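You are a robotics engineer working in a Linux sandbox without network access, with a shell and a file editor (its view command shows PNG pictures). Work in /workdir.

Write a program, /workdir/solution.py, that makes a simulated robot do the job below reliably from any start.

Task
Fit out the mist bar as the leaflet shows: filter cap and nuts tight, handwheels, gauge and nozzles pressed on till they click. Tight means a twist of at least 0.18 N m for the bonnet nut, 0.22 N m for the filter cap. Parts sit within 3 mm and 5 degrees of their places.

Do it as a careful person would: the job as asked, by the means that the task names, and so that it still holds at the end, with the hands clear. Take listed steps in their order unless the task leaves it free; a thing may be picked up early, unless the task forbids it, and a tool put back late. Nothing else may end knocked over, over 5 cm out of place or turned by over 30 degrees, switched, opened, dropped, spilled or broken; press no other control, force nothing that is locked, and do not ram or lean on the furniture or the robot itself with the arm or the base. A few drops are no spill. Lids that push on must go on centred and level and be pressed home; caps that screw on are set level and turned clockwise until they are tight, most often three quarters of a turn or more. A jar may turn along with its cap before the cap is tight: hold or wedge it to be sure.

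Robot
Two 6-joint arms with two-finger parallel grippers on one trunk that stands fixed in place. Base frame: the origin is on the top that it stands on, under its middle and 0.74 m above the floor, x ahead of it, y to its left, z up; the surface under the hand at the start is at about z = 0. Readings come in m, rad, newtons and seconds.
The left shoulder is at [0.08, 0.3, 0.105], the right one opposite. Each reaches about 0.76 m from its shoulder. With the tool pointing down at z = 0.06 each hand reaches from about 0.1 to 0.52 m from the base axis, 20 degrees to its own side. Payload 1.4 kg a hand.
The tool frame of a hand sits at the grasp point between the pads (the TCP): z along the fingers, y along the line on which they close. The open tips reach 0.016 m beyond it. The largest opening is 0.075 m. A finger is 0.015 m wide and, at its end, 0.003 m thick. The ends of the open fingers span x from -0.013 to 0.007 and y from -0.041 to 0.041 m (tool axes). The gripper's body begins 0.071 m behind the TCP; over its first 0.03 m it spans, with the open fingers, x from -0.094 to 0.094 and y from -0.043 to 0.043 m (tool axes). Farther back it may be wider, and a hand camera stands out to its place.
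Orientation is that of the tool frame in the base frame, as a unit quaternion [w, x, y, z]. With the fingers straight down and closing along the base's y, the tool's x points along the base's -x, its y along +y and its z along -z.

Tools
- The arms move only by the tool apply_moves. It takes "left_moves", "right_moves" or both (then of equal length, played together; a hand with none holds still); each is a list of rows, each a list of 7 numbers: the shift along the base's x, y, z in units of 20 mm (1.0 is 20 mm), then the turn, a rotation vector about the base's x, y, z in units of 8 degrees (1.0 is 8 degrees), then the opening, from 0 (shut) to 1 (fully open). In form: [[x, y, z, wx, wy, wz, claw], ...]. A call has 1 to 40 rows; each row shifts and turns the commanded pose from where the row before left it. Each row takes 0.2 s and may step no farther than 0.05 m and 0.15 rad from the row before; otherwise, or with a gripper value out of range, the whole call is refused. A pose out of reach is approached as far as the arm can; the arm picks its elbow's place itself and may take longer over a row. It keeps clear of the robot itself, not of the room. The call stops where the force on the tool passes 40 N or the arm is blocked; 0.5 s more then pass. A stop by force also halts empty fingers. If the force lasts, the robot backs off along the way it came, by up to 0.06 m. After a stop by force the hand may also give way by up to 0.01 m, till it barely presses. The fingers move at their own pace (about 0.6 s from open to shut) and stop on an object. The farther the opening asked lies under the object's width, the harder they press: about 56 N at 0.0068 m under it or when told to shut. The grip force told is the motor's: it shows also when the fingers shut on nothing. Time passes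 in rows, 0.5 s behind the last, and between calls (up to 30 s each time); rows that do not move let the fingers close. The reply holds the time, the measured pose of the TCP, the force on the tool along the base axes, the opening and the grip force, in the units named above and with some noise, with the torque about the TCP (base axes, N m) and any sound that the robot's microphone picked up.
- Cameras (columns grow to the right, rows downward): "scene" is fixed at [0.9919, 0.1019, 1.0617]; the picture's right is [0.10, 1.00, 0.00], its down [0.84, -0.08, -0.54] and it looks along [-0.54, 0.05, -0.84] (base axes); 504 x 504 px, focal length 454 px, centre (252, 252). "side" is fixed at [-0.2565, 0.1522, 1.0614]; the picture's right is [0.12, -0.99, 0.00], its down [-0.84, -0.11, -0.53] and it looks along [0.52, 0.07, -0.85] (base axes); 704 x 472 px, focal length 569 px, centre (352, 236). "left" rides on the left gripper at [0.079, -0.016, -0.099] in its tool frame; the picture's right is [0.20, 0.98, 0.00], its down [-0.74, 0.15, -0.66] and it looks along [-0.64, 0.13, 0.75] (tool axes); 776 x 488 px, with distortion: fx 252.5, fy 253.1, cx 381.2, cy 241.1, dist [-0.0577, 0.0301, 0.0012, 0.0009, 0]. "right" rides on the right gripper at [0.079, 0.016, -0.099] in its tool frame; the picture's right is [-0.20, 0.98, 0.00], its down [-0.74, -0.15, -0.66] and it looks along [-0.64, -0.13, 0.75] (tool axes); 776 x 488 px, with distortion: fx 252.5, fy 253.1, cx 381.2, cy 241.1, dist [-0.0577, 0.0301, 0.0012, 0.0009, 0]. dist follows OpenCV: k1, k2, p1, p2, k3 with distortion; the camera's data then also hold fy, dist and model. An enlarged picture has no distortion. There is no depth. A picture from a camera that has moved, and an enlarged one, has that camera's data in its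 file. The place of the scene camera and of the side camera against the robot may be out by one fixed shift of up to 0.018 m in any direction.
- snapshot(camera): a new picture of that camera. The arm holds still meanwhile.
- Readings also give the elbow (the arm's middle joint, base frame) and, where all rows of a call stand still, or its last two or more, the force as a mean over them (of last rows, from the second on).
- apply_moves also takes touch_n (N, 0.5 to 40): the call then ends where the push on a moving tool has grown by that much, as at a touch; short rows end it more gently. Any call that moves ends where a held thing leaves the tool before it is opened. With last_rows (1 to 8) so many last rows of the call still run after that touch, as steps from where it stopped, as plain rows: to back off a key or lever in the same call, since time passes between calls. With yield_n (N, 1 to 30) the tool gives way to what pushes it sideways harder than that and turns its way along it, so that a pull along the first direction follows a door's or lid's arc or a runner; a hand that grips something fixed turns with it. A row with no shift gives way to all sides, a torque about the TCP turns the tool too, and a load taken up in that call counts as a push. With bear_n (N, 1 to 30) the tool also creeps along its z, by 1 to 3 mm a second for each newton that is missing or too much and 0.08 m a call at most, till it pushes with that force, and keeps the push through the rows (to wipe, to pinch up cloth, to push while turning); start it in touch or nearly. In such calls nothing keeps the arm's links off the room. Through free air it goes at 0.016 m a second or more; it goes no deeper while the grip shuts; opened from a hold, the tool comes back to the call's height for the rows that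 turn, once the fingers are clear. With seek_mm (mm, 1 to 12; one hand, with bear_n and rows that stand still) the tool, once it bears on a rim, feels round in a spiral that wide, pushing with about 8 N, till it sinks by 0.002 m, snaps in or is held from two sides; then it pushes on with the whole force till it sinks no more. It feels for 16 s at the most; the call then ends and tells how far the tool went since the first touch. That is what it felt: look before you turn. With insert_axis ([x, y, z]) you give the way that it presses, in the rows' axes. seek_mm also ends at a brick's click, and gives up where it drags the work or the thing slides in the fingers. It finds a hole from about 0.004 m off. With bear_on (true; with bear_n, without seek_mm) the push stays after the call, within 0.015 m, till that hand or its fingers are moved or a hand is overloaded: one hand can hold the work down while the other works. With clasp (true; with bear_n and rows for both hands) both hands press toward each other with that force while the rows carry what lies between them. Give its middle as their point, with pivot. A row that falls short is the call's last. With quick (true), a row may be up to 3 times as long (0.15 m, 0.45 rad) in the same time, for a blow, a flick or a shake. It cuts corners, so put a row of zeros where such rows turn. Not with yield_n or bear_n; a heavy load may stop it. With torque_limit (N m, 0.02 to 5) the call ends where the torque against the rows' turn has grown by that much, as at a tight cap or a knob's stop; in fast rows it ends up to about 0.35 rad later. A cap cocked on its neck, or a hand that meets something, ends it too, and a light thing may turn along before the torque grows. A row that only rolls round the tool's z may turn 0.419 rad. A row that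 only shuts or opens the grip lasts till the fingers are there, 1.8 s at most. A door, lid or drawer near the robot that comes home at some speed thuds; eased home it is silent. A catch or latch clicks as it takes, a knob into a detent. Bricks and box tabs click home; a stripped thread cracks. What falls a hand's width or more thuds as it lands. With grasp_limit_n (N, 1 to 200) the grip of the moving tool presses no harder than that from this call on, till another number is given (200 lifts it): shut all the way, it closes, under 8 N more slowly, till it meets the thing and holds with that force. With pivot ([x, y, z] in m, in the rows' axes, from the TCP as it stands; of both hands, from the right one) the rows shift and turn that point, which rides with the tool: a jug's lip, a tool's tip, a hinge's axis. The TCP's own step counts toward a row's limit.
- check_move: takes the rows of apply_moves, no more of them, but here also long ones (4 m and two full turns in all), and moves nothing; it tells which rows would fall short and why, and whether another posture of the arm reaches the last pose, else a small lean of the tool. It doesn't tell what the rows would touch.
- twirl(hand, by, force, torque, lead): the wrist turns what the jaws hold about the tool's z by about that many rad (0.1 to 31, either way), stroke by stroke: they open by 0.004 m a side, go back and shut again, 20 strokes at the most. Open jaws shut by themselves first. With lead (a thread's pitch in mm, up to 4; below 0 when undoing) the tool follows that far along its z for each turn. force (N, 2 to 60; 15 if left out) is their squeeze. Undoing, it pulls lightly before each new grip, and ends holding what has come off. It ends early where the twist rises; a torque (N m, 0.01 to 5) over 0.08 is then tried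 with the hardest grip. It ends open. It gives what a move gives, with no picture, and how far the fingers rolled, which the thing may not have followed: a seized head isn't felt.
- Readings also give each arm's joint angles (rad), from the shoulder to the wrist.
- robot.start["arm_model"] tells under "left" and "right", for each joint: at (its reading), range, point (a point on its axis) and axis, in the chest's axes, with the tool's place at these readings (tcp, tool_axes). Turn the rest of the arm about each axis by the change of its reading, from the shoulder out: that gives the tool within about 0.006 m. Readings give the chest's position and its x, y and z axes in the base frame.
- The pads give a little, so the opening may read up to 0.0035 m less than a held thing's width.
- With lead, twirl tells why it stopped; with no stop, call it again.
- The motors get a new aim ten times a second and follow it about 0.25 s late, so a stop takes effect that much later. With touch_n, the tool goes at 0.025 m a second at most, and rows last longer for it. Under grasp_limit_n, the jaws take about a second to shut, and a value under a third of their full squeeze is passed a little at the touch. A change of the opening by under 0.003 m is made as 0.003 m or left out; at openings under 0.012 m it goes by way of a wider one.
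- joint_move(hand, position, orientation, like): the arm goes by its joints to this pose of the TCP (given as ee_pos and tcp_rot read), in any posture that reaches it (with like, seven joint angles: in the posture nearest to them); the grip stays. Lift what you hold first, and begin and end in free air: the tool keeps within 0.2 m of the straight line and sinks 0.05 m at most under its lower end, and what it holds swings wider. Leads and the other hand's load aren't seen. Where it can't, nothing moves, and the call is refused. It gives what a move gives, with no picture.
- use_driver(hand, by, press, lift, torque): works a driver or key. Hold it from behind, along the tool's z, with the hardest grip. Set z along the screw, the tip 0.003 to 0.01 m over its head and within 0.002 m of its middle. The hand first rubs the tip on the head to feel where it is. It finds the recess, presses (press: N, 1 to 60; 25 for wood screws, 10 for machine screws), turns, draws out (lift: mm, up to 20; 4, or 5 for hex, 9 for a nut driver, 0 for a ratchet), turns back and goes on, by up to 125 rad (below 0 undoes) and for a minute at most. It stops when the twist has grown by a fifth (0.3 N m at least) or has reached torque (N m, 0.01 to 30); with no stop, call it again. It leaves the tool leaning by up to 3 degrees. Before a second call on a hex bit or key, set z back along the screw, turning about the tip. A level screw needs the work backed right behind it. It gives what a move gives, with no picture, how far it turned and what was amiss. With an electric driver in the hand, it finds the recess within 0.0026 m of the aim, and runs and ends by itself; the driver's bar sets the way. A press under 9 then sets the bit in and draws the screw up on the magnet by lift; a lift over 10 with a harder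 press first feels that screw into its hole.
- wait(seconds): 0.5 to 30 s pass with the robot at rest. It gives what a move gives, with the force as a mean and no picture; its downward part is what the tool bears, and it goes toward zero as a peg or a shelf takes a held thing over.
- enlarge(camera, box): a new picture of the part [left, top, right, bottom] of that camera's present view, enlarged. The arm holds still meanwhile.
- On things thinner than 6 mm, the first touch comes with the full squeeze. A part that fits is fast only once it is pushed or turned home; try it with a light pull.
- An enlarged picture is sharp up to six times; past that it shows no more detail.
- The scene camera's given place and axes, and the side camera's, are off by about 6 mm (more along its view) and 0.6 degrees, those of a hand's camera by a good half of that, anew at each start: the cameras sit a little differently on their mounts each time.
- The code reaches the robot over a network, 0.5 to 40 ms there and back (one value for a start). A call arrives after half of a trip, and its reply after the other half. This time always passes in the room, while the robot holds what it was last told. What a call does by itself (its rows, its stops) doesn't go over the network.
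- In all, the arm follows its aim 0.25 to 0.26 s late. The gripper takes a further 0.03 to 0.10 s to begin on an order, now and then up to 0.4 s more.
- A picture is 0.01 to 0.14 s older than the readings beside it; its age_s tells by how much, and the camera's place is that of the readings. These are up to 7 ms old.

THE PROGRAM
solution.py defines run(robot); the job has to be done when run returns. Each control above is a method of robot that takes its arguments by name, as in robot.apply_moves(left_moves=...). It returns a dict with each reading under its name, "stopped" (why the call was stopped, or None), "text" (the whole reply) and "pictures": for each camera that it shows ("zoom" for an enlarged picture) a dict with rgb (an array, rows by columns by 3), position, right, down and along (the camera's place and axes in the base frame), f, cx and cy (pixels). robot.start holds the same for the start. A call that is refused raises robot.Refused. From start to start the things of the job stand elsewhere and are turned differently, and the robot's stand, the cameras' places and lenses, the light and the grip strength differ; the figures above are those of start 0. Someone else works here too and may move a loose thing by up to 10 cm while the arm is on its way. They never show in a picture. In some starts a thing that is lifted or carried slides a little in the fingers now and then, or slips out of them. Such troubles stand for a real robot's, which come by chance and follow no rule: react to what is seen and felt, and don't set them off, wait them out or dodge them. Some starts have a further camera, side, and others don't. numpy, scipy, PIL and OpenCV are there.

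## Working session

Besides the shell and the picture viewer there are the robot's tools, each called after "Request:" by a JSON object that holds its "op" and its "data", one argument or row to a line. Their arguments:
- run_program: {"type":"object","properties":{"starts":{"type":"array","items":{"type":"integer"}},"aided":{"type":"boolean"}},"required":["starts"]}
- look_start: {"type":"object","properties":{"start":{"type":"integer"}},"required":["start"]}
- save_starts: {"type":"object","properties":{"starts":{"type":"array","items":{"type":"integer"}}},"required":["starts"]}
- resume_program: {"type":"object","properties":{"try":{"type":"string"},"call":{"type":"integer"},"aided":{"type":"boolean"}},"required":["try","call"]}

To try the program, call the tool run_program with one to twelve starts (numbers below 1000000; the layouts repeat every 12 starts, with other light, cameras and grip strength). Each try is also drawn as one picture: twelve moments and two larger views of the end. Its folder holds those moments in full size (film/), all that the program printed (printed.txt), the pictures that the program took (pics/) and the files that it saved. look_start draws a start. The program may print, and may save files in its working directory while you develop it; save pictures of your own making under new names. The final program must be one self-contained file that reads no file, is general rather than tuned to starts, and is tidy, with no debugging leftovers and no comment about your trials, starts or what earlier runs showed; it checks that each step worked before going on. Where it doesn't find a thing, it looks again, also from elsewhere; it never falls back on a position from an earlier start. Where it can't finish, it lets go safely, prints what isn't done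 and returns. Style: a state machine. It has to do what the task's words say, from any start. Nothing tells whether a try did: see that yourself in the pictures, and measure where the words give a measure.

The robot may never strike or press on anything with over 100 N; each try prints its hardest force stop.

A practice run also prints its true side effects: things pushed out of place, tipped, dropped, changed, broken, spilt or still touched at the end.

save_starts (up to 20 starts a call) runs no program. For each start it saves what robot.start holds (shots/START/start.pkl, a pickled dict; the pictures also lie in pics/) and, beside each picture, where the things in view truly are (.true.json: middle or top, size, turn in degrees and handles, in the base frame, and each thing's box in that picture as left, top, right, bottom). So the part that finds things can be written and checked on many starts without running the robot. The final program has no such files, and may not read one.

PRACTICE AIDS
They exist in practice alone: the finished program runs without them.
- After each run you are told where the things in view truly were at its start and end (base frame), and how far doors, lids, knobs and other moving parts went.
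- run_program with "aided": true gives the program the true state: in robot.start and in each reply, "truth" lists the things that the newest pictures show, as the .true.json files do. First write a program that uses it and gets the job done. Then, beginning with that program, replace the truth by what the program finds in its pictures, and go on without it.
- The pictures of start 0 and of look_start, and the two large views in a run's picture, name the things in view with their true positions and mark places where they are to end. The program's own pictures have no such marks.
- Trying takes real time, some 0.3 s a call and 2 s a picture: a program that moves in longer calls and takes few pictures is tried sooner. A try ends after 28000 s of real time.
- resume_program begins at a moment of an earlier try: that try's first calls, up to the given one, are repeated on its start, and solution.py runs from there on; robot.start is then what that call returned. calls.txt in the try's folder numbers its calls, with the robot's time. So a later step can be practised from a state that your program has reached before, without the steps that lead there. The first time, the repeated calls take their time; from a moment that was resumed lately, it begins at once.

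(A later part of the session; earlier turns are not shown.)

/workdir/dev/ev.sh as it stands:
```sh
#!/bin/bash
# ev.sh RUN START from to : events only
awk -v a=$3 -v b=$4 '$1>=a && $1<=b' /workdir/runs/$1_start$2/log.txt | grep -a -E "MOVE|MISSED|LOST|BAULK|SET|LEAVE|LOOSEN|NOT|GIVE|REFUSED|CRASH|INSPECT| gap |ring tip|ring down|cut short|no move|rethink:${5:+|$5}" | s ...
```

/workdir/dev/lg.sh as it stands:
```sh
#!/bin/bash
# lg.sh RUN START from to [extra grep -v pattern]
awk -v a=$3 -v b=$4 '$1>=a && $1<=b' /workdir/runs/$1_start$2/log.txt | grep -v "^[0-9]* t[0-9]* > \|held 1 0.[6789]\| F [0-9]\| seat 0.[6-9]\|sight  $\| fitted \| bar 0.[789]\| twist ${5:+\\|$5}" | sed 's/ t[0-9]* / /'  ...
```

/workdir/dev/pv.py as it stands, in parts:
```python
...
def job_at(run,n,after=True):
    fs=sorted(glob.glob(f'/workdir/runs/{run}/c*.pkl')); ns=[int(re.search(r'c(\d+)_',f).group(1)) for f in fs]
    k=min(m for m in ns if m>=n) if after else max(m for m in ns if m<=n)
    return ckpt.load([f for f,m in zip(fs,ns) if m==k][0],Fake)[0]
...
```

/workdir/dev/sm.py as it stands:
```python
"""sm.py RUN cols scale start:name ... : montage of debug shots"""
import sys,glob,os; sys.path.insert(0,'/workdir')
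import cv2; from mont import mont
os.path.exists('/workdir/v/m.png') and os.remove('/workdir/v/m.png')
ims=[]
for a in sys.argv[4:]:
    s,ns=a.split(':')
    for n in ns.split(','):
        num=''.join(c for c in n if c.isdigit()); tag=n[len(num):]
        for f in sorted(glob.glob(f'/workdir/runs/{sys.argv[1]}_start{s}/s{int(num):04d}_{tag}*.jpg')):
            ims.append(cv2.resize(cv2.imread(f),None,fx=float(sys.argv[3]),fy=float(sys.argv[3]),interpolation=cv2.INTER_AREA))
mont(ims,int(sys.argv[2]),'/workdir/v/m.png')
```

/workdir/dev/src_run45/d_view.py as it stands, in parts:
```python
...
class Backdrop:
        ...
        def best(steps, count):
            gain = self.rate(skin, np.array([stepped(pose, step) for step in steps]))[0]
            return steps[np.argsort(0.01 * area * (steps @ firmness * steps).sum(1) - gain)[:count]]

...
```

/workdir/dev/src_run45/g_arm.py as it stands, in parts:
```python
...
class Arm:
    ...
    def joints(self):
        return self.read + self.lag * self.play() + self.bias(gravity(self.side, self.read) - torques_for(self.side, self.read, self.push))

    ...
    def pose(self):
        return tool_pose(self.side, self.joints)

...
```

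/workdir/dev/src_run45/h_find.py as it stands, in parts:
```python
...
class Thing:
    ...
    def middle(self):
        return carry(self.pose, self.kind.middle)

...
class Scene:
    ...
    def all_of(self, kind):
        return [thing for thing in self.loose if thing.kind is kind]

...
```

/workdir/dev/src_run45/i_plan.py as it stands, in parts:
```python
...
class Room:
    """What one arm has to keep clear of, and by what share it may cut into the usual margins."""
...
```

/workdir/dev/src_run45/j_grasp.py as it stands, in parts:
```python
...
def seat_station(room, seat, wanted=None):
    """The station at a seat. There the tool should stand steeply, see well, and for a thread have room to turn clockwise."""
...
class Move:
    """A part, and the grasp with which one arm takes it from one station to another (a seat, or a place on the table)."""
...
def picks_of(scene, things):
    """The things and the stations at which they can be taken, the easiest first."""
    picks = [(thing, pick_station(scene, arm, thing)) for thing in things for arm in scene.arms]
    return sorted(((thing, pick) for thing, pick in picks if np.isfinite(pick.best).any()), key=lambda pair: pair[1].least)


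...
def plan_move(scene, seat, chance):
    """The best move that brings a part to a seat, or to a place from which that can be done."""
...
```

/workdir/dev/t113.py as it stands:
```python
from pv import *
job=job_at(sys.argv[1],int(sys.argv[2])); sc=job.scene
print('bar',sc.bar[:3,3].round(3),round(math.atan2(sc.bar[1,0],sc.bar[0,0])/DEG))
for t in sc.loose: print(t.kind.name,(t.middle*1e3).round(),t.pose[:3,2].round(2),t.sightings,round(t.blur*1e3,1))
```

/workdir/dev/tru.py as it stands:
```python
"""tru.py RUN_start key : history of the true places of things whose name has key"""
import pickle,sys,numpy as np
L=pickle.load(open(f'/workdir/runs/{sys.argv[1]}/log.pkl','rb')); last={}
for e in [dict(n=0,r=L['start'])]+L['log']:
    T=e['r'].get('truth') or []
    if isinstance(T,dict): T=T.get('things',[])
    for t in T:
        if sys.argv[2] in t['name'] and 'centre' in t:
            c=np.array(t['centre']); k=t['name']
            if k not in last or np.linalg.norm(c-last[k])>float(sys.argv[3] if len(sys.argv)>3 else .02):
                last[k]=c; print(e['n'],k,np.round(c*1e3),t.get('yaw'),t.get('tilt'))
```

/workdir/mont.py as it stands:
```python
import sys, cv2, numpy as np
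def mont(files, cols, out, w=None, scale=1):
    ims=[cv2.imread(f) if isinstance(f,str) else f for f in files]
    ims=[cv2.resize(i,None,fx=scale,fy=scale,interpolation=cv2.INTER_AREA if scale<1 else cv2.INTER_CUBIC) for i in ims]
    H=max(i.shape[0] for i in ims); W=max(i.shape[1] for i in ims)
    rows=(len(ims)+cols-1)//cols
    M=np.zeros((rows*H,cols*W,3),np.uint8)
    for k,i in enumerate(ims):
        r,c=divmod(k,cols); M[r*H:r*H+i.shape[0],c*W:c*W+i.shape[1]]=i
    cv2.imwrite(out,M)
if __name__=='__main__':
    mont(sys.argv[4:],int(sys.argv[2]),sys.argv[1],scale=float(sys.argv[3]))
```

```bash
cd /workdir; cat src/d_view.py | grep -v "^$"
```

```text
# ---------------------------------------------------------------- pictures
class View:
    """An undistorted picture, the pose of the camera that took it, and by what angle that may be off."""
    def __init__(self, picture, pose):
        self.picture = picture
        self.height, self.width = picture["rgb"].shape[:2]
        self.f, self.centre = picture["f"], np.array([picture["cx"], picture["cy"]]) - 0.5
        self.pose, self.waver, self.slip = pose, 0.002, np.eye(4)
    def rgb(self):
        return self.picture["rgb"].astype(np.float32)
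    def project(self, points):
        local = carry(inverse(self.pose), np.atleast_2d(points))
        return local[:, :2] / np.maximum(local[:, 2:], 1e-3) * self.f + self.centre, local[:, 2]
    def rays(self, pixels):
        local = np.c_[(np.atleast_2d(pixels) - self.centre) / self.f, np.ones(len(np.atleast_2d(pixels)))]
        return local / np.linalg.norm(local, axis=1)[:, None] @ self.pose[:3, :3].T
    def on_level(self, pixels, height):
        rays = self.rays(pixels)
        return self.pose[:3, 3] + rays * ((height - self.pose[2, 3]) / np.minimum(rays[:, 2], -1e-3))[:, None]
    def shows(self, pixels, rim=3):
        return ((pixels > rim) & (pixels < np.array([self.width, self.height]) - 1 - rim)).all(-1)
    def read(self, pixels, image=None):
        grid = pixels.reshape(len(pixels), -1, 2).astype(np.float32)
        found = cv2.remap(self.rgb if image is None else image, grid, None, cv2.INTER_LINEAR, borderMode=cv2.BORDER_REPLICATE)
        return found.reshape(*pixels.shape[:-1], -1)
    def cast(self, pixels, bodies):
        """Distance, paint and number of the body that each pixel should show (-1 for the table)."""
        rays, eye = self.rays(pixels), self.pose[:3, 3]
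        run = np.where(rays[:, 2] < -0.02, -eye[2] / np.minimum(rays[:, 2], -0.02), 9.0)
        paint, owner = np.where(run < 9, PAINT["table"], PAINT["unknown"]), np.full(len(rays), -1)
        for number, body in enumerate(bodies):
            for solid in body.solids:
                pose = body.pose @ solid.pose
                toward = carry(pose, solid.middle) - eye
                near = np.flatnonzero(rays @ toward >= math.sqrt(max(toward @ toward - solid.reach ** 2, 0)) - (norm(toward) < solid.reach))
                if len(near):
                    far, painted = solid.hit((eye - pose[:3, 3]) @ pose[:3, :3], rays[near] @ pose[:3, :3])
                    first = far < run[near] + 8 * MM * (owner[near] < 0)
                    near = near[first]
                    run[near], paint[near], owner[near] = far[first], painted[first], number
        return run, paint, owner
def hues_of(rgb):
    """The hue of each pixel, once the table's colour has been brought to its usual one."""
    r, g, b = np.moveaxis(rgb, -1, 0)
    table = (g > 1.05 * r) & (g > 1.05 * b) & (b > 0.6 * g) & (g > 70)
    tone = np.median(rgb[table][::7], 0) if table.mean() > 0.04 else np.array([143, 168, 134])
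    h, s, v = np.moveaxis(cv2.cvtColor((rgb * ([152, 180, 143] / tone)).astype(np.float32), cv2.COLOR_RGB2HSV), -1, 0)
    rules = [("green", (h > 105) & (h < 175) & (s > 0.36) & (v > 40)), ("table", (h > 72) & (h < 160) & (s > 0.1) & (v > 60)),
             ("blue", (h > 200) & (h < 245) & (s > 0.42) & (v > 70)), ("red", ((h > 340) | (h < 11)) & (s > 0.35) & (v > 60)),
             ("orange", (h < 32) & (s > 0.55) & (v > 60)), ("yellow", (h < 72) & (s > 0.55) & (v > 50)),
             ("wood", (h < 50) & (s > 0.25) & (v > 70)), ("yellow", (h < 72) & (s > 0.3) & (v > 70)), ("dark", v < 115), ("grey", v < 185)]
    return np.select([rule for _, rule in rules], [HUES.index(hue) for hue, _ in rules], HUES.index("white"))
class Backdrop:
    """The hues of a view beside what the bodies known so far should show there."""
    GRAIN = 3
    def __init__(self, view, bodies):
        self.view, self.hues = view, hues_of(view.rgb)
        columns, rows = (np.arange(-(-size // self.GRAIN)) * self.GRAIN + 1.0 for size in (view.width, view.height))
        self.pixels = np.stack(np.meshgrid(columns, rows), -1)
        self.far, self.paint, _ = (a.reshape(self.pixels.shape[:2]) for a in view.cast(self.pixels.reshape(-1, 2), bodies))
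    def add(self, body, kind):
        (middle,), (depth,) = self.view.project(carry(body.pose, kind.middle))
        size = 2.5 * kind.reach * self.view.f / max(depth - kind.reach, 1e-3)
        near = np.nonzero((np.abs(self.pixels - middle) < size).all(-1))
        if len(near[0]):
            far, paint, owner = self.view.cast(self.pixels[near], [body])
            first = (owner == 0) & (far < self.far[near] + 5 * MM)
            near = tuple(index[first] for index in near)
            self.far[near], self.paint[near] = far[first], paint[first]
    def rate(self, skin, poses):
        """For each pose of a skin: how much better it would explain the picture (as an area), how well its hues agree
        (up to 1), and which share of it is in sight."""
        eye = self.view.pose[:3, 3]
        local = np.einsum("nji,nj->ni", poses[:, :3, :3], eye - poses[:, :3, 3])
        far = np.linalg.norm(local[:, None] - skin.points, axis=-1)
        area = np.maximum(local @ skin.faces.T - (skin.points * skin.faces).sum(1), 0) / far * (far.mean() / far.mean(1, keepdims=True)) ** 2
        points = skin.points @ np.swapaxes(poses[:, :3, :3], 1, 2) + poses[:, None, :3, 3]
        pixels, depth = self.view.project(points.reshape(-1, 3))
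        shown = (self.view.shows(pixels, 0) & (depth > 0.02)).reshape(area.shape)
        u, v = np.moveaxis(np.where(shown[..., None], pixels.reshape(*area.shape, 2) + 0.5, 0).astype(int), -1, 0)
        cell, hues = (v // self.GRAIN, u // self.GRAIN), self.hues[v, u]
        seen = area * (shown & (far < self.far[cell] + 8 * MM))
        agree = (seen * LIKENESS[skin.paint, hues]).sum(1)
        gain = (agree - (seen * LIKENESS[self.paint[cell], hues]).sum(1)) / 2
        return gain, agree / (seen.sum(1) + 1e-12), seen.sum(1) / (area.sum(1) + 1e-12)
    def area(self, skin, pose):
        toward = unit((self.view.pose[:3, 3] - carry(pose, skin.points[0])) @ pose[:3, :3])
        return np.maximum(skin.faces @ toward, 0).sum()
    def slide(self, skin, pose, reach, turn=0.0, about=(0, 0, 0)):
        """Slides and turns a pose on its level to where it explains the picture best."""
        moves = np.array(list(itertools.product((0, -1, 1, -2, 2), (0, -1, 1, -2, 2), (0, -1, 1) if turn else (0,)))) / [2, 2, 1]
        for share in (1, 0.5, 0.25, 0.12):
            rots, pivot = turns(2, moves[:, 2] * turn * share), carry(pose, about)
            poses = frames(rots, pivot - rots @ pivot + moves * [1, 1, 0] * reach * share) @ pose
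            pose = poses[np.argmax(self.rate(skin, poses)[0])]
        return pose
    def likely(self, skin, pose, doubt):
        """A few poses, within the doubt about one, that explain the picture well."""
        chance, area, firmness = np.random.default_rng(0), self.area(skin, pose), np.linalg.inv(doubt)
        def best(steps, count):
            gain = self.rate(skin, np.array([stepped(pose, step) for step in steps]))[0]
            return steps[np.argsort(0.01 * area * (steps @ firmness * steps).sum(1) - gain)[:count]]
        steps = best(chance.multivariate_normal(np.zeros(6), doubt, 300), 3)
        return [stepped(pose, best(chance.multivariate_normal(step, doubt / 12, 80), 1)[0]) for step in steps]
    def spots(self, hue, least):
        """The pixel, the half width and the place of each unexplained spot of a hue that is at least that wide."""
        strange = (LIKENESS[self.paint, hue] < 0).astype(np.uint8)
        strange = cv2.erode(strange, np.ones((2, 2), np.uint8)).repeat(self.GRAIN, 0).repeat(self.GRAIN, 1)
        mask = ((self.hues == hue) & strange[:self.view.height, :self.view.width]).astype(np.uint8)
        inside = cv2.distanceTransform(cv2.morphologyEx(mask, cv2.MORPH_CLOSE, np.ones((3, 3), np.uint8)), cv2.DIST_L2, 3)
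        count, labels, boxes, _ = cv2.connectedComponentsWithStats((inside > 1).astype(np.uint8))
        for label in range(1, count):
            left, top, width, height = boxes[label, :4]
            box = np.s_[top:top + height, left:left + width]
            v, u = np.add(np.unravel_index(np.argmax(inside[box] * (labels[box] == label)), (height, width)), (top, left))
            far = self.far[v // self.GRAIN, u // self.GRAIN]
            place = self.view.pose[:3, 3] + self.view.rays([u, v])[0] * far
            size = inside[v, u] * self.view.project(place)[1][0] / self.view.f
            if size > least and far < 0.75:
                yield np.array([u, v], float), size, place
class Outline:
    """The edges that a body should show in a view: where they are and how the colour changes across them."""
    def __init__(self, view, body, others, spacing=5.0):
        points, tangents = contours_of(body, view.pose[:3, 3])
        pixels, depth = view.project(points)
        along = view.project(points + tangents * 0.1)[0] - pixels
        length = np.maximum(np.linalg.norm(along, axis=1), 1e-9)
        stride = np.clip(np.round(spacing / (10 * length)), 1, 6).astype(int)
        index = np.flatnonzero(view.shows(pixels) & (depth > 0.02) & (np.arange(len(points)) % stride == 0))
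        across = along[index, ::-1] * [1, -1] / length[index, None]
        run, paint, owner = view.cast(np.r_[pixels[index] - 0.7 * across, pixels[index] + 0.7 * across], [body] + others)
        run, paint, owner = run.reshape(2, -1), paint.reshape(2, -1), owner.reshape(2, -1)
        far = np.linalg.norm(points[index] - view.pose[:3, 3], axis=1)
        slack = 1.5 * MM + 3 * far / view.f
        seen = (owner == 0).any(0) & ((run > far - slack - 4 * MM * (owner == 0)) | (owner < 0)).all(0)
        change = PALETTE[paint[1]] - PALETTE[paint[0]]
        keep = seen & (np.linalg.norm(change, axis=1) > 35) & (paint != PAINT["unknown"]).all(0)
        self.index, self.across, self.change, self.paint = index[keep], across[keep], change[keep], paint[:, keep]
        self.points, self.pixels = points[self.index], pixels[self.index]
        self.weight = np.minimum(10 * length[self.index] * stride[self.index] / spacing, 1.0)
    def response(self, before, after):
        """How well a step between two colours agrees with the change expected at each point (0 to 1)."""
        shape = (len(self.change),) + (1,) * (before.ndim - 2) + (3,)
        expected = self.change.reshape(shape)
        size = np.linalg.norm(expected, axis=-1)
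        step = after - before
        agree = np.maximum((step * expected).sum(-1) / size, 0)
        return agree ** 3 / np.maximum((step * step).sum(-1), 1) / size
    def best_shift(self, view, reach):
        """The shift in the picture, within a reach in pixels, at which the outline as a whole fits best."""
        step = max(1.0, reach / 12)
        image = cv2.GaussianBlur(view.rgb, (0, 0), 0.7 * step)
        span = np.arange(-12, 13) * step
        shifts = np.stack(np.meshgrid(span, span), -1).reshape(-1, 2)
        shifts = shifts[np.linalg.norm(shifts, axis=1) <= reach]
        at, across = self.pixels[:, None] + shifts, self.across[:, None] * (1 + step)
        fit = np.minimum(self.response(view.read(at - across, image), view.read(at + across, image)), 0.6)
        return shifts[np.argmax(self.weight @ fit * (1 - 0.15 * (shifts ** 2).sum(1) / reach ** 2))]
    def search(self, view, reach):
        """How far across the outline the picture's edge lies at each point, and how clear it is."""
        span = np.arange(-math.ceil(reach) - 2, math.ceil(reach) + 3)
        at = self.pixels[:, None] + self.across[:, None] * span[:, None]
        side = self.across[:, None, ::-1] * [1, -1]
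        line = (view.read(at) + view.read(at + side) + view.read(at - side)) / 3
        fit = self.response(line[:, :-2], line[:, 2:])
        inner = fit[:, 1:-1]
        peaks = np.where((inner >= fit[:, :-2]) & (inner > fit[:, 2:]), np.minimum(inner, 0.5), 0)
        best = np.argmax(peaks * np.exp(-0.5 * (span[2:-2] / reach) ** 2), axis=1)
        rows = np.arange(len(best))
        a, b, c = fit[rows, best], fit[rows, best + 1], fit[rows, best + 2]
        offset = span[2:-2][best] + np.clip(0.5 * (a - c) / np.minimum(a - 2 * b + c, -1e-6), -0.5, 0.5)
        return offset, np.clip((peaks[rows, best] - 0.06) / 0.14, 0, 1)
def contours_of(body, eye):
    points, tangents = [], []
    for solid in body.solids:
        pose = body.pose @ solid.pose
        p, t = solid.contours((eye - pose[:3, 3]) @ pose[:3, :3])
        points.append(carry(pose, p))
        tangents.append(t @ pose[:3, :3].T)
    return np.concatenate(points), np.concatenate(tangents)
class Fit:
    """Moves a body till its outline lies on the picture's edges. `doubt` is the covariance of its
    pose beforehand (shift, then turn about its origin). Gives the pose, the share of the outline
    that was found (`match`) and what the picture alone tells about the pose (`knowledge`, an
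    information matrix, and `evidence`, its product with the step from the pose beforehand)."""
    def __init__(self, view, body, others, doubt, reach, guess=None):
        self.pose, self.match, self.points, self.knowledge = body.pose, 0.0, 0, np.zeros((6, 6))
        self.evidence = np.zeros(6)
        moving, firmness = Body(body.solids, body.pose if guess is None else guess), np.linalg.inv(doubt)
        outline = Outline(view, moving, others)
        if len(outline.index) < 8:
            return
        scale = view.f / np.median(view.project(outline.points)[1])
        pixels = max(reach * scale, 2.0)
        if pixels > 5:
            offset = outline.across @ outline.best_shift(view, pixels)
            self.solve(view, moving, body.pose, firmness, outline, offset, outline.weight, 2.0)
            pixels = max(pixels / 2.5, 4.0)
        for size in (pixels, pixels * 0.7, max(pixels * 0.4, 2.5), 2.5, 2.0):
            outline = Outline(view, moving, others)
            if len(outline.index) < 8:
                return
            offset, clear = outline.search(view, size)
            left = self.solve(view, moving, body.pose, firmness, outline, offset, clear * outline.weight, max(size / 3, 0.7))
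        good = clear * (np.abs(left) < max(1.2, 0.5 * MM * scale))
        self.pose, self.points = moving.pose, float(outline.weight @ good)
        self.match = self.points / outline.weight.sum()
        self.outline, self.left, self.clear = outline, left, clear
    def solve(self, view, moving, start, firmness, outline, offset, weight, spread):
        pixels, depth = view.project(outline.points)
        pull = np.c_[outline.across, -((pixels - view.centre) * outline.across).sum(1) / view.f]
        pull = pull * (view.f / depth)[:, None] @ view.pose[:3, :3].T
        slope = np.c_[pull, np.cross(outline.points - moving.pose[:3, 3], pull)]
        done, step = step_between(start, moving.pose), np.zeros(6)
        trust = weight / max(1.0, math.sqrt(weight.sum() / 20)) / max(spread, 0.15 * MM * view.f / np.median(depth)) ** 2
        for _ in range(5):
            robust = trust / (1 + ((offset - slope @ step) / spread) ** 2) ** 1.5
            self.knowledge = slope.T @ (slope * robust[:, None])
            step = np.linalg.solve(self.knowledge + firmness, slope.T @ (robust * offset) - firmness @ done)
        self.evidence = (self.knowledge + firmness) @ (done + step)
        moving.pose = stepped(moving.pose, step)
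        return offset - slope @ step
def doubt_of(shift, turn):
    return np.diag(np.r_[np.broadcast_to(shift, 3), np.broadcast_to(turn, 3)] ** 2)
def doubt_about(axes, body, shift, turn):
    """The doubt of a body's pose that may shift along the axes of some frame and turn about them."""
    rot = axes[:3, :3]
    spread = np.block([[rot, np.cross(rot.T, body[:3, 3] - axes[:3, 3]).T], [np.zeros((3, 3)), rot]])
    return spread @ doubt_of(shift, turn) @ spread.T
```

```bash
cd /workdir; dev/lg.sh 045 43 1085 1290 | grep -a -v "short\| again " | head -70; sed -n 1,40p src/b_solids.py
```

```text
1086    dip 7.19 left -2.74 gave -4.91 calls 4 lead 0.987
1087 down [-1.3 -1.1 -2.1] [-0.3 0.1 -0.1]
1088 gap 40.7 width 41.6 force 58.8 [-0.2 0. -0.7 -0.6 0.8 0.2]
1090 held 4 0.49 73 [-0. 1.3 7.5 -15.5 120.8 -2.3] False
1090 rethink: cost 3.24 9.57
1093 held 4 0.59 74 [-2.5 0.6 -1.1 -15.9 -93.5 12. ] False
1093 sight [-0.5 0.8 25.4 40. -78.2] 
1095 held 1 0.58 71 [0.2 -0.1 -0.3 3.2 -0.6 -2.2] False
1095 sight [0.8 -3.3 16.9 -5.8 11.5] 
1097 held 1 0.56 69 [-0.1 -0.1 -0.2 -0.2 -7.2 1.6] False
1097 sight [0.6 0.7 21.1 -1.7 -10. ] 
1101 nudged [-0.3 0.1 20.9 2.5 -5.3]
1112    dip 11.2 left 1.06 gave 0.973 calls 11 lead 1.6
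1113 dipped [-0.1 -0.7 11.3 -17. 8.8] depth 3.92
1127 held 1 0.55 55 [0.5 -0.7 -0.6 13.9 16.7 -7.7] False
1127 sight [0.1 -0.4 12.2 -15.9 3.7] 
1131 INSPECT gauge felt False seen False [0. 0. 12.2] [0. 0.] 
1133 LOST 0
1140 no move for gauge []
1142 MOVE gauge [603.1 218.5 20.8] left tilt -60 h [0. 0. 31.5] skew 0 cost 28.2 seat [-67. 0. 40.5]
1146 NOT THERE
1150 MOVE gauge [603.1 218.5 20.8] left tilt -60 h [0. 0. 31.5] skew 0 cost 27.1 seat [-67. 0. 40.5]
1154 NOT THERE
1158 MOVE gauge [603.1 218.5 20.8] left tilt -60 h [0. 0. 31.5] skew 0 cost 29 seat [-67. 0. 40.5]
1162 NOT THERE
1166 MOVE gauge [626.8 218.8 15.3] left tilt 60 h [0. 0. 36.1] skew 0 cost 6.23 table [465.8 466.6 0. ]
1170 seen [-13.6 11.8 0. ] slip [-0. -0. 0.] arm off [13.5 -11.1 -0.8 -6.4 -5.1 389.4]
1170 MOVE gauge [609.3 227.5 15.3] left tilt -20.7 h [0. 0. 35.7] skew 28 cost 8.39 table [465.8 466.6 0. ]
1175 NOT THERE
1179 MOVE gauge [609.3 227.5 15.3] left tilt -49.2 h [0. 0. 37.5] skew 28 cost 9.19 table [413.3 378. 0. ]
1183 seen [3.9 -30.2 0. ] slip [-0.3 -0.6 0.3] arm off [-3.1 30.6 -7.6 -8.9 12.7 289.1]
1183 no move for gauge [array([609.336 , 196.9183,  15.3445])]
1185 MOVE gauge [612.1 210.7 15.3] left tilt -15 h [0. 0. 36.1] skew 0 cost 9.81 table [448.4 413.5 0. ]
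1189 NOT THERE
1193 MOVE gauge [610. 209.6 15.3] left tilt -52.5 h [0. 0. 45.4] skew 0 cost 10.1 table [448.2 448.9 0. ]
1197 seen [1.5 2.1 0. ] slip [0.4 -0.7 0.9] arm off [-1.4 -2.2 -3.4 12.6 5.7 -129.3]
1198 near [7.4 -0.1 26.9] for 10.5
1213    dip 24.9 left 0.466 gave 1.19 calls 14 lead 1.1
1214 down [-0.6 -0.1 0.5] [0.2 0.6 0.1]
1215 gap 40 width 41.6 force 59.6 [0.2 -0.1 0.1 0.7 -1. -0.1]
1217 held 1 0.23 22 [1.9 1.1 -1.6 -1.4 -31.9 -3. ] False
1220 held 2 0.37 38 [-3.4 -0.7 -8.1 1. -313.6 28.9] False
1226    dip 13.3 left 4.21 gave 1.65 calls 5 lead 1.12
1227 put down [-2. -1.9 -4.7]
1231 NOT THERE
1235 MOVE gauge [443.1 451.1 20.8] left tilt 75 h [0. 0. 31.5] skew 0 cost 28.6 seat [-67. 0. 40.5]
1240 seen [8.7 -2.1 0. ] slip [0. 0. -4.5] arm off [-7.9 1.9 3. -1.8 0.2 -204.2]
1240 no move for gauge [array([449.4205, 448.083 ,  20.8   ])]
1243 no move for gauge [array([449.4205, 448.083 ,  20.8   ])]
1245 no move for gauge [array([449.4205, 448.083 ,  20.8   ])]
1248 no move for gauge [array([449.4205, 448.083 ,  20.8   ])]
1254 no move for gauge [array([449.4205, 448.083 ,  20.8   ])]
1259 no move for gauge [array([449.4205, 448.083 ,  20.8   ])]
1262 no move for gauge [array([449.4205, 448.083 ,  20.8   ])]
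1265 no move for gauge [array([449.4205, 448.083 ,  20.8   ])]
1268 no move for gauge [array([449.4205, 448.083 ,  20.8   ])]
1271 no move for gauge [array([449.4205, 448.083 ,  20.8   ])]
1273 no move for gauge [array([449.4205, 448.083 ,  20.8   ])]
1278 no move for gauge [array([449.4205, 448.083 ,  20.8   ])]
1282 no move for gauge [array([449.4205, 448.083 ,  20.8   ])]
1285 no move for gauge [array([449.4205, 448.083 ,  20.8   ])]
1288 no move for gauge [array([449.4205, 448.083 ,  20.8   ])]
1288 GIVE UP ['gauge']
1288 MOVE blue nozzle [258.1 92.8 9.1] left tilt -45 h [0. 0. 65.3] skew 0 cost 10.7 seat [0. 66. 35.3]


# ---------------------------------------------------------------- solids

HUES = ("table", "dark", "grey", "white", "red", "orange", "yellow", "wood", "green", "blue")
COLOURS = {  # each paint's usual colour, and the hues that it may show
    "table": ((145, 180, 150), "table"), "plate": ((170, 175, 185), "white grey dark"), "grey": ((100, 108, 120), "grey dark"),
    "bore": ((48, 50, 60), "dark grey"), "black": ((48, 52, 53), "dark"), "black top": ((78, 78, 86), "dark grey"),
    "rubber": ((25, 25, 28), "dark grey"), "finger": ((62, 64, 68), " ".join(HUES)), "white": ((220, 224, 230), "white grey"),
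    "paper": ((225, 225, 220), "white grey dark red blue orange"), "steel": ((185, 185, 182), "white grey dark"),
    "mesh": ((125, 132, 138), "grey white dark"), "chrome": ((115, 135, 115), "table grey dark white"),
    "wood": ((205, 165, 120), "wood"), "wood side": ((125, 100, 65), "wood dark yellow"),
    "hose": ((45, 85, 60), "dark table green"), "green": ((60, 170, 110), "green"), "green side": ((25, 95, 55), "green dark"),
    "red": ((220, 65, 65), "red"), "red side": ((140, 45, 35), "red orange"),
    "blue": ((50, 105, 220), "blue"), "blue bore": ((25, 60, 140), "blue dark"),
    "orange": ((228, 120, 50), "orange wood"), "orange bore": ((150, 60, 15), "orange dark"),
    "brass": ((175, 135, 20), "yellow"), "brass bore": ((85, 70, 15), "yellow dark"), "yellow": ((205, 180, 45), "yellow"),
    "unknown": ((0, 0, 0), " ".join(HUES)),
}
PAINT = {name: i for i, name in enumerate(COLOURS)}
PALETTE = np.array([colour for colour, _ in COLOURS.values()], float)
LIKENESS = np.array([[1 if hue in hues.split() else -1 if hue == "table" else -0.6 for hue in HUES] for _, hues in COLOURS.values()])


class Lathe:
    """A turned shape. Its outline (radius and height in mm, paint of the face that begins there)
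    runs outward along the bottom, up the side and inward along the top."""

    def __init__(self, outline, pose=None):
        self.pose = np.eye(4) if pose is None else pose
        self.rz = np.array([p[:2] for p in outline], float) * MM
        paints = itertools.accumulate((p[2:] for p in outline[:-1]), lambda last, new: new or last)
        self.paint = np.array([PAINT[p[0]] for p in paints])
        low, high = self.rz[:, 1].min(), self.rz[:, 1].max()
        self.middle = np.array([0, 0, (low + high) / 2])
        self.reach = float(np.hypot(self.rz[:, 0], self.rz[:, 1] - self.middle[2]).max())
        self.drums = []
        for (r0, z0), (r1, z1) in zip(self.rz, self.rz[1:]):
            if z1 > z0 and z1 > (self.drums[-1][2] if self.drums else low):
                if self.drums and abs(max(r0, r1) - self.drums[-1][0]) < 1.6 * MM:
```

```bash
cd /workdir; dev/lg.sh 045 43 1066 1086 | head -20; awk '$1>=1112 && $1<=1135' runs/045_start43/log.txt | sed 's/ t[0-9]* / /' | cut -c1-130; python dev/sm.py 045 4 0.42 43:1078,1080,1090,1093,1097,1127,1131,1146,1170,1197,1217,1240
```

```text
1067    dip 12 left -1.31 gave -0.0949 calls 5 lead 0.738
1068 dipped [-0.3 0.4 3.1 -4.5 57.7] depth 6.81
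1077 INSPECT handwheel felt True seen True [-0.6 0.4 -0.4] [-1. 0.8] 
1077 FITTED handwheel
1077 MOVE gauge [539.8 617.3 23.4] left tilt 30 h [0. 0. 36.1] skew 0 cost 1.57 seat [-67. 0. 40.5]
1081 again gauge 1.45 0.814 0.64 [-0.1 -2.4 0.8]
1081 seen [-0. -2.4 0. ] slip [-0. -0. 0.8] arm off [2.6 5.3 -0.8 6.3 -11.1 2.7]
1082 near [-0.3 0.1 7.2] for 10.9
1086    dip 7.19 left -2.74 gave -4.91 calls 4 lead 0.987
1112    dip 11.2 left 1.06 gave 0.973 calls 11 lead 1.6
1113 dipped [-0.1 -0.7 11.3 -17. 8.8] depth 3.92
1113 > push_home
1114 F 0 [0.6 0.5 11.2 2.8 -7.4] [-4.6 -1.3 -6.3] 
1115 F 4 [0.6 0.7 11.4 3.2 -3.6] [0.9 0.5 -4.9] 
1116 F 8 [-0.2 -0.1 11.1 3.2 -2. ] [0.5 0.1 -9. ] 
1117 F 12 [-0.5 -0.3 10.9 4.4 -0.2] [-0.9 -0.2 -13.8] 
1118 F 16 [0.2 -1.3 10.5 1.2 2.6] [-1.3 -0.6 -18.2] 
1119 F 20 [0.8 -1.7 9.2 -1.7 5.1] [-1.8 -0.6 -22.2] 
1120 F 20 [1.1 -2.1 8.6 -3. 6.2] [-2.9 -0.9 -23.1] 
1121 F 24 [1.4 -3.5 4.5 -9.5 13.7] [-4.8 -1.4 -26.6] 
1122 F 24 [2.2 -3.2 2.5 -6.3 11. ] [-2.1 -0.7 -26.4] 
1123 F 24 [2.1 -3.2 2.5 -7. 10.7] [-4.1 -1.2 -28.4] 
1124 F 28 [2. -2.9 2.7 -6.4 9.3] [-4.1 -0.9 -32.2] 
1125 F 32 [1.7 -2.7 2.3 -6.8 8.7] [-4.2 -1.2 -35.9] 
1127 held 1 0.55 55 [0.5 -0.7 -0.6 13.9 16.7 -7.7] False
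1127 seat 0.8 70 [0.9 0.1 -1.6]
1127 sight [0.1 -0.4 12.2 -15.9 3.7] 
1127 > release
1130 > inspect
1131 seat 0.85 82 [-0.9 0.6 0.6]
1131 fitted 1 0.2 26.9 [-0.5 -1.1 -0.7 18.2 -8.8 -0. ]
1131 fitted 4 0.276 40.7 [-0.6 -0.1 9.6 18.1 -36.7 -0. ]
1131 fitted 8 0.309 42 [-0.9 -0.4 12.3 0.9 -7. 0. ]
1131 INSPECT gauge felt False seen False [0. 0. 12.2] [0. 0.] 
1131 > retake
1133 > lost
1133 LOST 0
```

View /workdir/v/m.png

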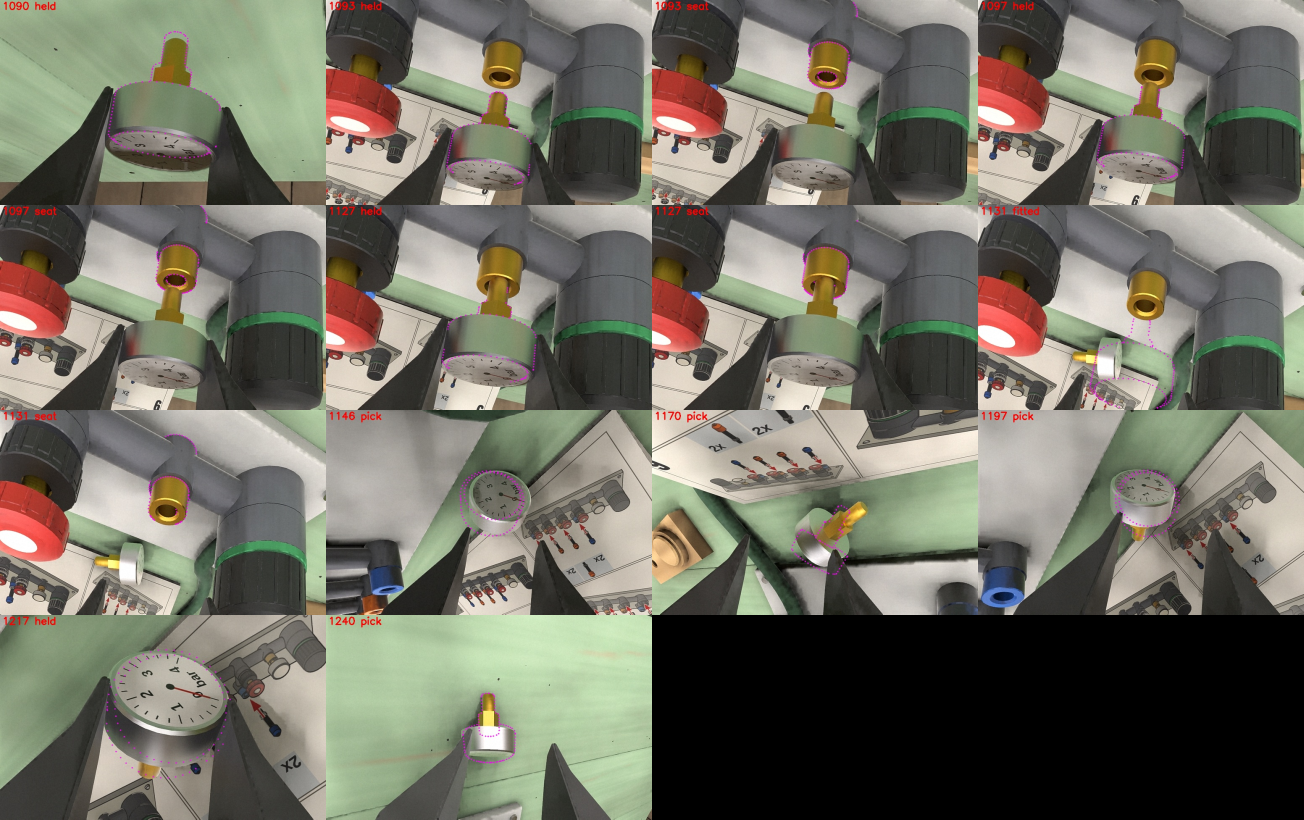

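```bash
cd /workdir/dev; cat t90.py | head -30; python t113.py 045_start43 1243; cat > t112.py <<'E'
from pv import *
job=job_at(sys.argv[1],int(sys.argv[2])); sc=job.scene; seat=job.seat
print(seat.kind.name, (sc.bar@seat.pose)[:3,3], [ (t.middle*1e3).round() for t in sc.all_of(seat.kind)], [t.pose[:3,2].round(2) for t in sc.all_of(seat.kind)])
puts=[seat_station(Room(sc,arm),seat) for arm in sc.arms]
print([p.best.min() for p in puts],[len(a.failures) for a in sc.arms],[a.joints.round(1) for a in sc.arms])
for t,p in picks_of(sc,sc.all_of(seat.kind)):
    print(t.middle.round(3),p.arm.side,p.least,p.skew/DEG,[Move(t,p,q,seat).cost for q in puts if q.arm is p.arm and q.grasps is p.grasps],sorted(set((p.grasps.tilt[np.isfinite(p.best)]/DEG).round())))
m=plan_move(sc,seat,job.chance); print(m and (m.arm.side,m.cost,m.seat is not None,m.put.pose[:3,3],m.put.pose[:3,2]))
E
python t112.py 045_start43 1243
```

```text
"""why no move at a checkpoint: t90.py RUN call"""
from pv import *
run,n=sys.argv[1],int(sys.argv[2]); job=job_at(run,n); sc=job.scene; seat=job.seat
print('seat',seat.kind.name, 'bar',(sc.bar[:2,3]*1e3).round(), round(math.atan2(sc.bar[1,0],sc.bar[0,0])/DEG))
for t in sc.all_of(seat.kind):
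    for arm in sc.arms:
        r=norm((t.middle-shoulder(arm.side))[:2])
        if r>.85: continue
        P=pick_station(sc,arm,t); c=P.best+P.grasps.cost; g=np.argmin(c)
        print(t.kind.name,(t.middle*1e3).round(),'bar',(carry(inverse(sc.bar),t.middle)*1e3).round(),'axis',t.pose[:3,2].round(2),arm.side,'r %.3f'%r,'blur %.1f'%(t.blur*1e3),'skew',round(P.skew/DEG),'cost %.1f'%c[g],np.isfinite(c).sum(), 'failures',len(arm.failures))
t0=time.time(); m=plan_move(sc,seat,np.random.default_rng(0)); print('move',m and (m.cost,m.seat is not None),round(time.time()-t0))
bar [0.463 0.258 0.   ] -135
ring rack [776. 387.  17.] [-0. -0.  1.] 18 3.5
leaflet [594.  69. 135.] [-0.  0.  1.] 11 3.1
orange nozzle [ 385. -132.    9.] [-0.79 -0.62  0.05] 4 3.4
orange nozzle [ 325. -131.    9.] [1.   0.05 0.05] 3 3.7
blue nozzle [258.  93.   9.] [-0.67  0.74  0.04] 9 1.9
big rack [236. -60.  12.] [ 0. -0.  1.] 4 3.2
blue nozzle [161.  76.   9.] [-0.59  0.81  0.04] 3 1.8
gauge [449. 448.  21.] [ 0.79 -0.61 -0.  ] 4 1.4
gauge [0.5105 0.3058 0.0405] [array([449., 448.,  21.])] [array([ 0.79, -0.61, -0.  ])]
[np.float64(0.171347298632147), np.float64(inf)] [8, 0] [array([ 0.3, -0.1,  1.7,  0.7, -0.3,  1. ]), array([ 0. , -0.7,  1.9,  1.4,  0. ,  0. ])]
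[0.449 0.448 0.021] left 4.338476208684885e-21 0.0 [np.float64(inf)] [np.float64(-135.0), np.float64(-128.0), np.float64(-120.0), np.float64(-112.0), np.float64(-105.0), np.float64(82.0), np.float64(90.0), np.float64(98.0), np.float64(105.0), np.float64(112.0), np.float64(120.0), np.float64(128.0), np.float64(135.0), np.float64(142.0)]
None
```

```bash
cd /workdir; awk '$1>=1146 && $1<=1197' runs/045_start43/log.txt | grep -a again | sed 's/ t[0-9]* again gauge / /' | awk '{c[$1]++; if (c[$1]<=3) print}' | cut -c1-70; python dev/sm.py 045 3 0.6 43:1146,1154,1170,1175,1189,1231
```

```text
1146 1.45 0 0.149 [0. 0. 0.]
1146 1.35 0 0.457 [6.6 -9.2 0. ]
1146 1.25 0 0.412 [1.4 0.3 -0.4]
1154 1.45 0 0.176 [0. 0. 0.]
1154 1.35 0 0.584 [5.7 -14.9 0. ]
1154 1.25 0 0.437 [8.1 -11.5 0.3]
1162 1.45 0 0.0635 [0. 0. 0.]
1162 1.35 0 0.405 [13.8 -3.6 0. ]
1162 1.25 0 0.373 [-0.7 -1.4 0.4]
1170 1.45 0 -0.0519 [0. 0. 0.]
1170 1.35 0 0.77 [-19.1 6.7 0. ]
1170 1.25 0 0.716 [-19.4 4.8 0.1]
1175 1.45 0 -0.264 [0. 0. 0.]
1175 1.35 0 0.369 [2.4 -22.5 0. ]
1175 1.25 0 0.441 [-3.2 -21. 4.8]
1183 1.45 0 -0.356 [0. 0. 0.]
1183 1.35 0 0.504 [0. -19.5 0. ]
1183 1.25 0 0.418 [0.3 -15.5 4. ]
1189 1.45 0 0.25 [0. 0. 0.]
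1189 1.35 0 0.277 [8.1 -1.3 0. ]
1189 1.25 0 0.235 [6.2 8.4 4.3]
1197 1.45 0 0.511 [0. 0. 0.]
1197 1.35 0 0.668 [3.5 -0.1 0. ]
1197 1.25 0 0.586 [-3.3 3.6 1.2]
```

View /workdir/v/m.png

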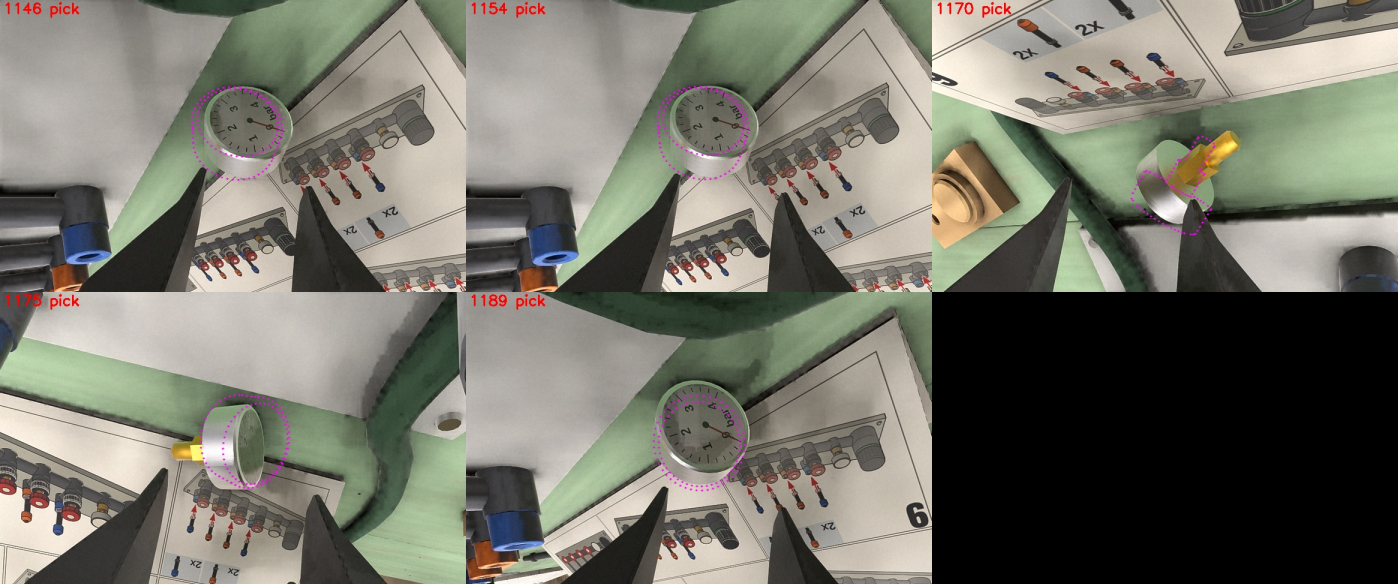

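```bash
cd /workdir; echo 41; dev/ev.sh 045 41 100 660 | grep -v "INSPECT" | head -50; grep -a -m3 "cut short" runs/045_start41/log.txt | cut -c1-330; python dev/tru.py 045_start41 cartridge 0.004 2>/dev/null | awk '{k=$0; sub(/^[0-9]+ /,"",k); if (!(k in s)) print; s[k]=1}' | grep -E "\[ *[78][0-9][0-9]\." | head -12
```

```text
41
134 MOVE sealing ring [177 56 31. ] left tilt 39 cost 2 seat [-135.  0. 66]
146 ring tip [-0 -0 3] moved [-0 0 0]
148 cut short: stopped in row 2 (left hand): the held thing left the tool; the commanded pose is now the 
148 gap 0 width 4 [0 -1 2 -9 -0 1. ]
148 MISSED
152 MOVE sealing ring [174 59 31. ] left tilt 39 cost 2 seat [-135.  0. 66]
171 ring tip [-1 -0. 3] moved [0 0 0]
182 ring tip [-0 -0 4] moved [0 -0 -0]
196 ring tip [1 1 -0] moved [-0 -0 -0. ]
198 gap 4 width 4 [0 0 0 0 -1 0]
217 ring down [0 -1 15 29 114] tip -0.399
228 MOVE filter cap [180 -101. 19] left tilt 22 cost 0 seat [-135. 0. 72.]
240 gap 52 width 54 [-0. -0 0. -0 -0. -0]
333 MOVE cartridge [577 -446 29. ] right tilt 22 cost 0 seat [210. 0. 40]
345 gap 11 width 11 [-0. -0 -0. 0 -0 -0]
347 rethink: cost 0 8.39
378 MOVE cartridge [621 -268 29. ] right tilt 30 cost 1 seat [140. 0. 40]
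389 gap 11 width 11 [1 0 2 0 -8 0]
418 MOVE cartridge [783 -244 28] right tilt 63 cost 8 table [304 201. 0. ]
441 gap 10 width 11 [-0. 0. -0 0 0 1]
458 cut short: None ['right hand out of reach, approached as far as the arm can: row 3 (row 3: the arm wo
459 MOVE cartridge [303 199 29. ] right tilt 30 cost 1 seat [70. 0. 40]
472 gap 10 width 11 [-0. 0. 0. 0 0 -1]
504 MOVE orange nozzle [749 -295 9] right tilt -39 skew -13 cost 10 table [524 -456 0. ]
512 gap 18 width 20 [0 0 0 0. -0 0]
529 MOVE cartridge [823 -271 28] right tilt -5 cost 17 table [333. 245 7]
554 gap 0 width 35 [3 -0 8 -4. -31 1]
554 MISSED
555 cut short: None ['right hand out of reach, approached as far as the arm can: row 1 (row 1: the arm is
558 MOVE cartridge [830 -276 29. ] right tilt -5 cost 23 table [291 156 7]
582 gap 0 width 35 [1 -0. 3 -0. -15 0]
582 MISSED
585 NOT THERE
591 no move for cartridge []
597 no move for cartridge [([ 870.2837, -251.5403,   11])]
601 no move for cartridge [([ 868 , -252.1222,   11])]
614 no move for cartridge [([ 868.9857, -249.6258,   11])]
622 no move for cartridge [([ 867.8718, -251 ,   11])]
629 no move for cartridge [([ 868.0931, -249 ,   11])]
633 no move for cartridge [([ 867.4818, -250.9637,   11])]
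637 no move for cartridge [([ 871 , -252.4651,   11])]
645 GIVE UP ['cartridge', 'bonnet nut', 'handwheel']
645 MOVE bonnet nut [361 -373 8. ] right tilt 22 cost 2 seat [210. 0. 57.]
657 gap 34 width 36 [0. 0. 0. -0. -0. 0]
148 t319 cut short: stopped in row 2 (left hand): the held thing left the tool; the commanded pose is now the measured one []
458 t823 cut short: None ['right hand out of reach, approached as far as the arm can: row 3 (row 3: the arm would meet the other arm; short by 0.006 m and 0.0 rad)']
555 t991 cut short: None ['right hand out of reach, approached as far as the arm can: row 1 (row 1: the arm is stretched; short by 0.0 m and 0.052 rad)']
0 valve cartridge [ 827. -260.   29.] -66.0 0
0 valve cartridge [ 784. -233.   29.] -40.0 0
441 valve cartridge [ 784. -231.   29.] -40.0 1
442 valve cartridge [ 786. -231.   70.] -40.0 3
554 valve cartridge [ 834. -262.   29.] -15.0 4
555 valve cartridge [ 826. -263.   30.] -16.0 11
557 valve cartridge [ 831. -263.   29.] -14.0 0
582 valve cartridge [ 870. -238.   12.] -48.0 82
```

```bash
cd /workdir; dev/lg.sh 045 41 529 583 | grep -a -v "short " | cut -c1-120 | awk '!/creep/ || NR%4==0'; python dev/sm.py 045 3 0.6 41:535,537,539,553,557,581
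```

```text
529 again orange nozzle 1.45 0.807 0.519 [0.5 -0.7 -1.2]
529 again orange nozzle 1.35 0.807 0.519 [0.5 -0.7 -1.2]
529 again orange nozzle 1.25 0.8 0.521 [0.6 -0.7 -0.9]
529 MOVE cartridge [823.8 -271.4 28.6] right tilt -5 h [0. 3.7 41.8] skew 0 cost 17.1 table [333. 245.1 7.9]
534 again cartridge 1.45 0.924 0.84 [2.2 0.4 -1.1]
534 seen [2.1 0.1 0.3] slip [0. -0. -1.5] arm off [-1.6 1.6 -4.5 -1. 5.9 -0.2]
535    creep [0.6 -0.1 -26.6] [26.5 0.3] [1302. 535.6 161.6 -404.6] [-10.2 -5.5 -0.3 4. ]
539    creep [0.7 -0.1 -25.3] [25.2 0.4] [1303. 537.2 161.5 -404.7] [10.2 -7.1 -0.3 4.1]
543    creep [0.8 0.2 -22.5] [22.4 0.1] [1307.7 535.7 161.4 -404.9] [27. -5.6 -0.2 4.3]
547    creep [2.2 0.3 -3.9] [3.7 0.1] [1332.5 535.9 161.7 -404.5] [22.7 -5.8 -0.5 4. ]
551    creep [2.4 0.4 -2.1] [1.8 -0. ] [1334.1 537.8 161.2 -405.1] [26.7 -7.7 0.1 4.6]
552 down [-2.4 -0. 1.6] [0. 0.2 0.4]
554 gap 0 width 35.8 force 41.7 [3.1 -0.4 8.4 -4. -31.5 1.7]
554 MISSED
558 again cartridge 1.45 0 -0.0281 [0. 0. 0.]
558 again cartridge 1.35 0.922 0.883 [4.7 -5.4 -1.8]
558 MOVE cartridge [830.6 -276.5 29. ] right tilt -5 h [0. 4.6 42.1] skew 0 cost 23.9 table [291.4 156.5 7.9]
563 again cartridge 1.45 0.888 0.752 [0.1 3.2 -1.4]
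563 seen [0.1 3.2 -0. ] slip [0. -0. -1.4] arm off [1.2 -4.4 -0.4 1.7 -3.1 -5. ]
565    creep [-2. 3.9 -28.9] [29.2 -3.9] [1328.1 524.4 87.3 -432.7] [-3.1 -5.1 2.7 -15.1]
569    creep [-1.3 0.6 -28.8] [28.8 -0.5] [1329.9 524.3 87.3 -455.9] [16.4 -5. 2.7 -9.1]
573    creep [-0.5 0. -22.7] [22.7 0.1] [1333.4 531.8 86.6 -455.8] [34.2 -12.5 3.3 -9.2]
577    creep [0.6 0. -7.8] [7.7 0.2] [1353.1 531.9 85.9 -455.9] [33.9 -12.7 4.1 -9.1]
580 down [-1.1 0.4 1.4] [0.2 0.2 0.1]
582 gap 0 width 35.7 force 40.7 [1.4 -0. 3.5 -0. -15.3 0.4]
582 MISSED
```

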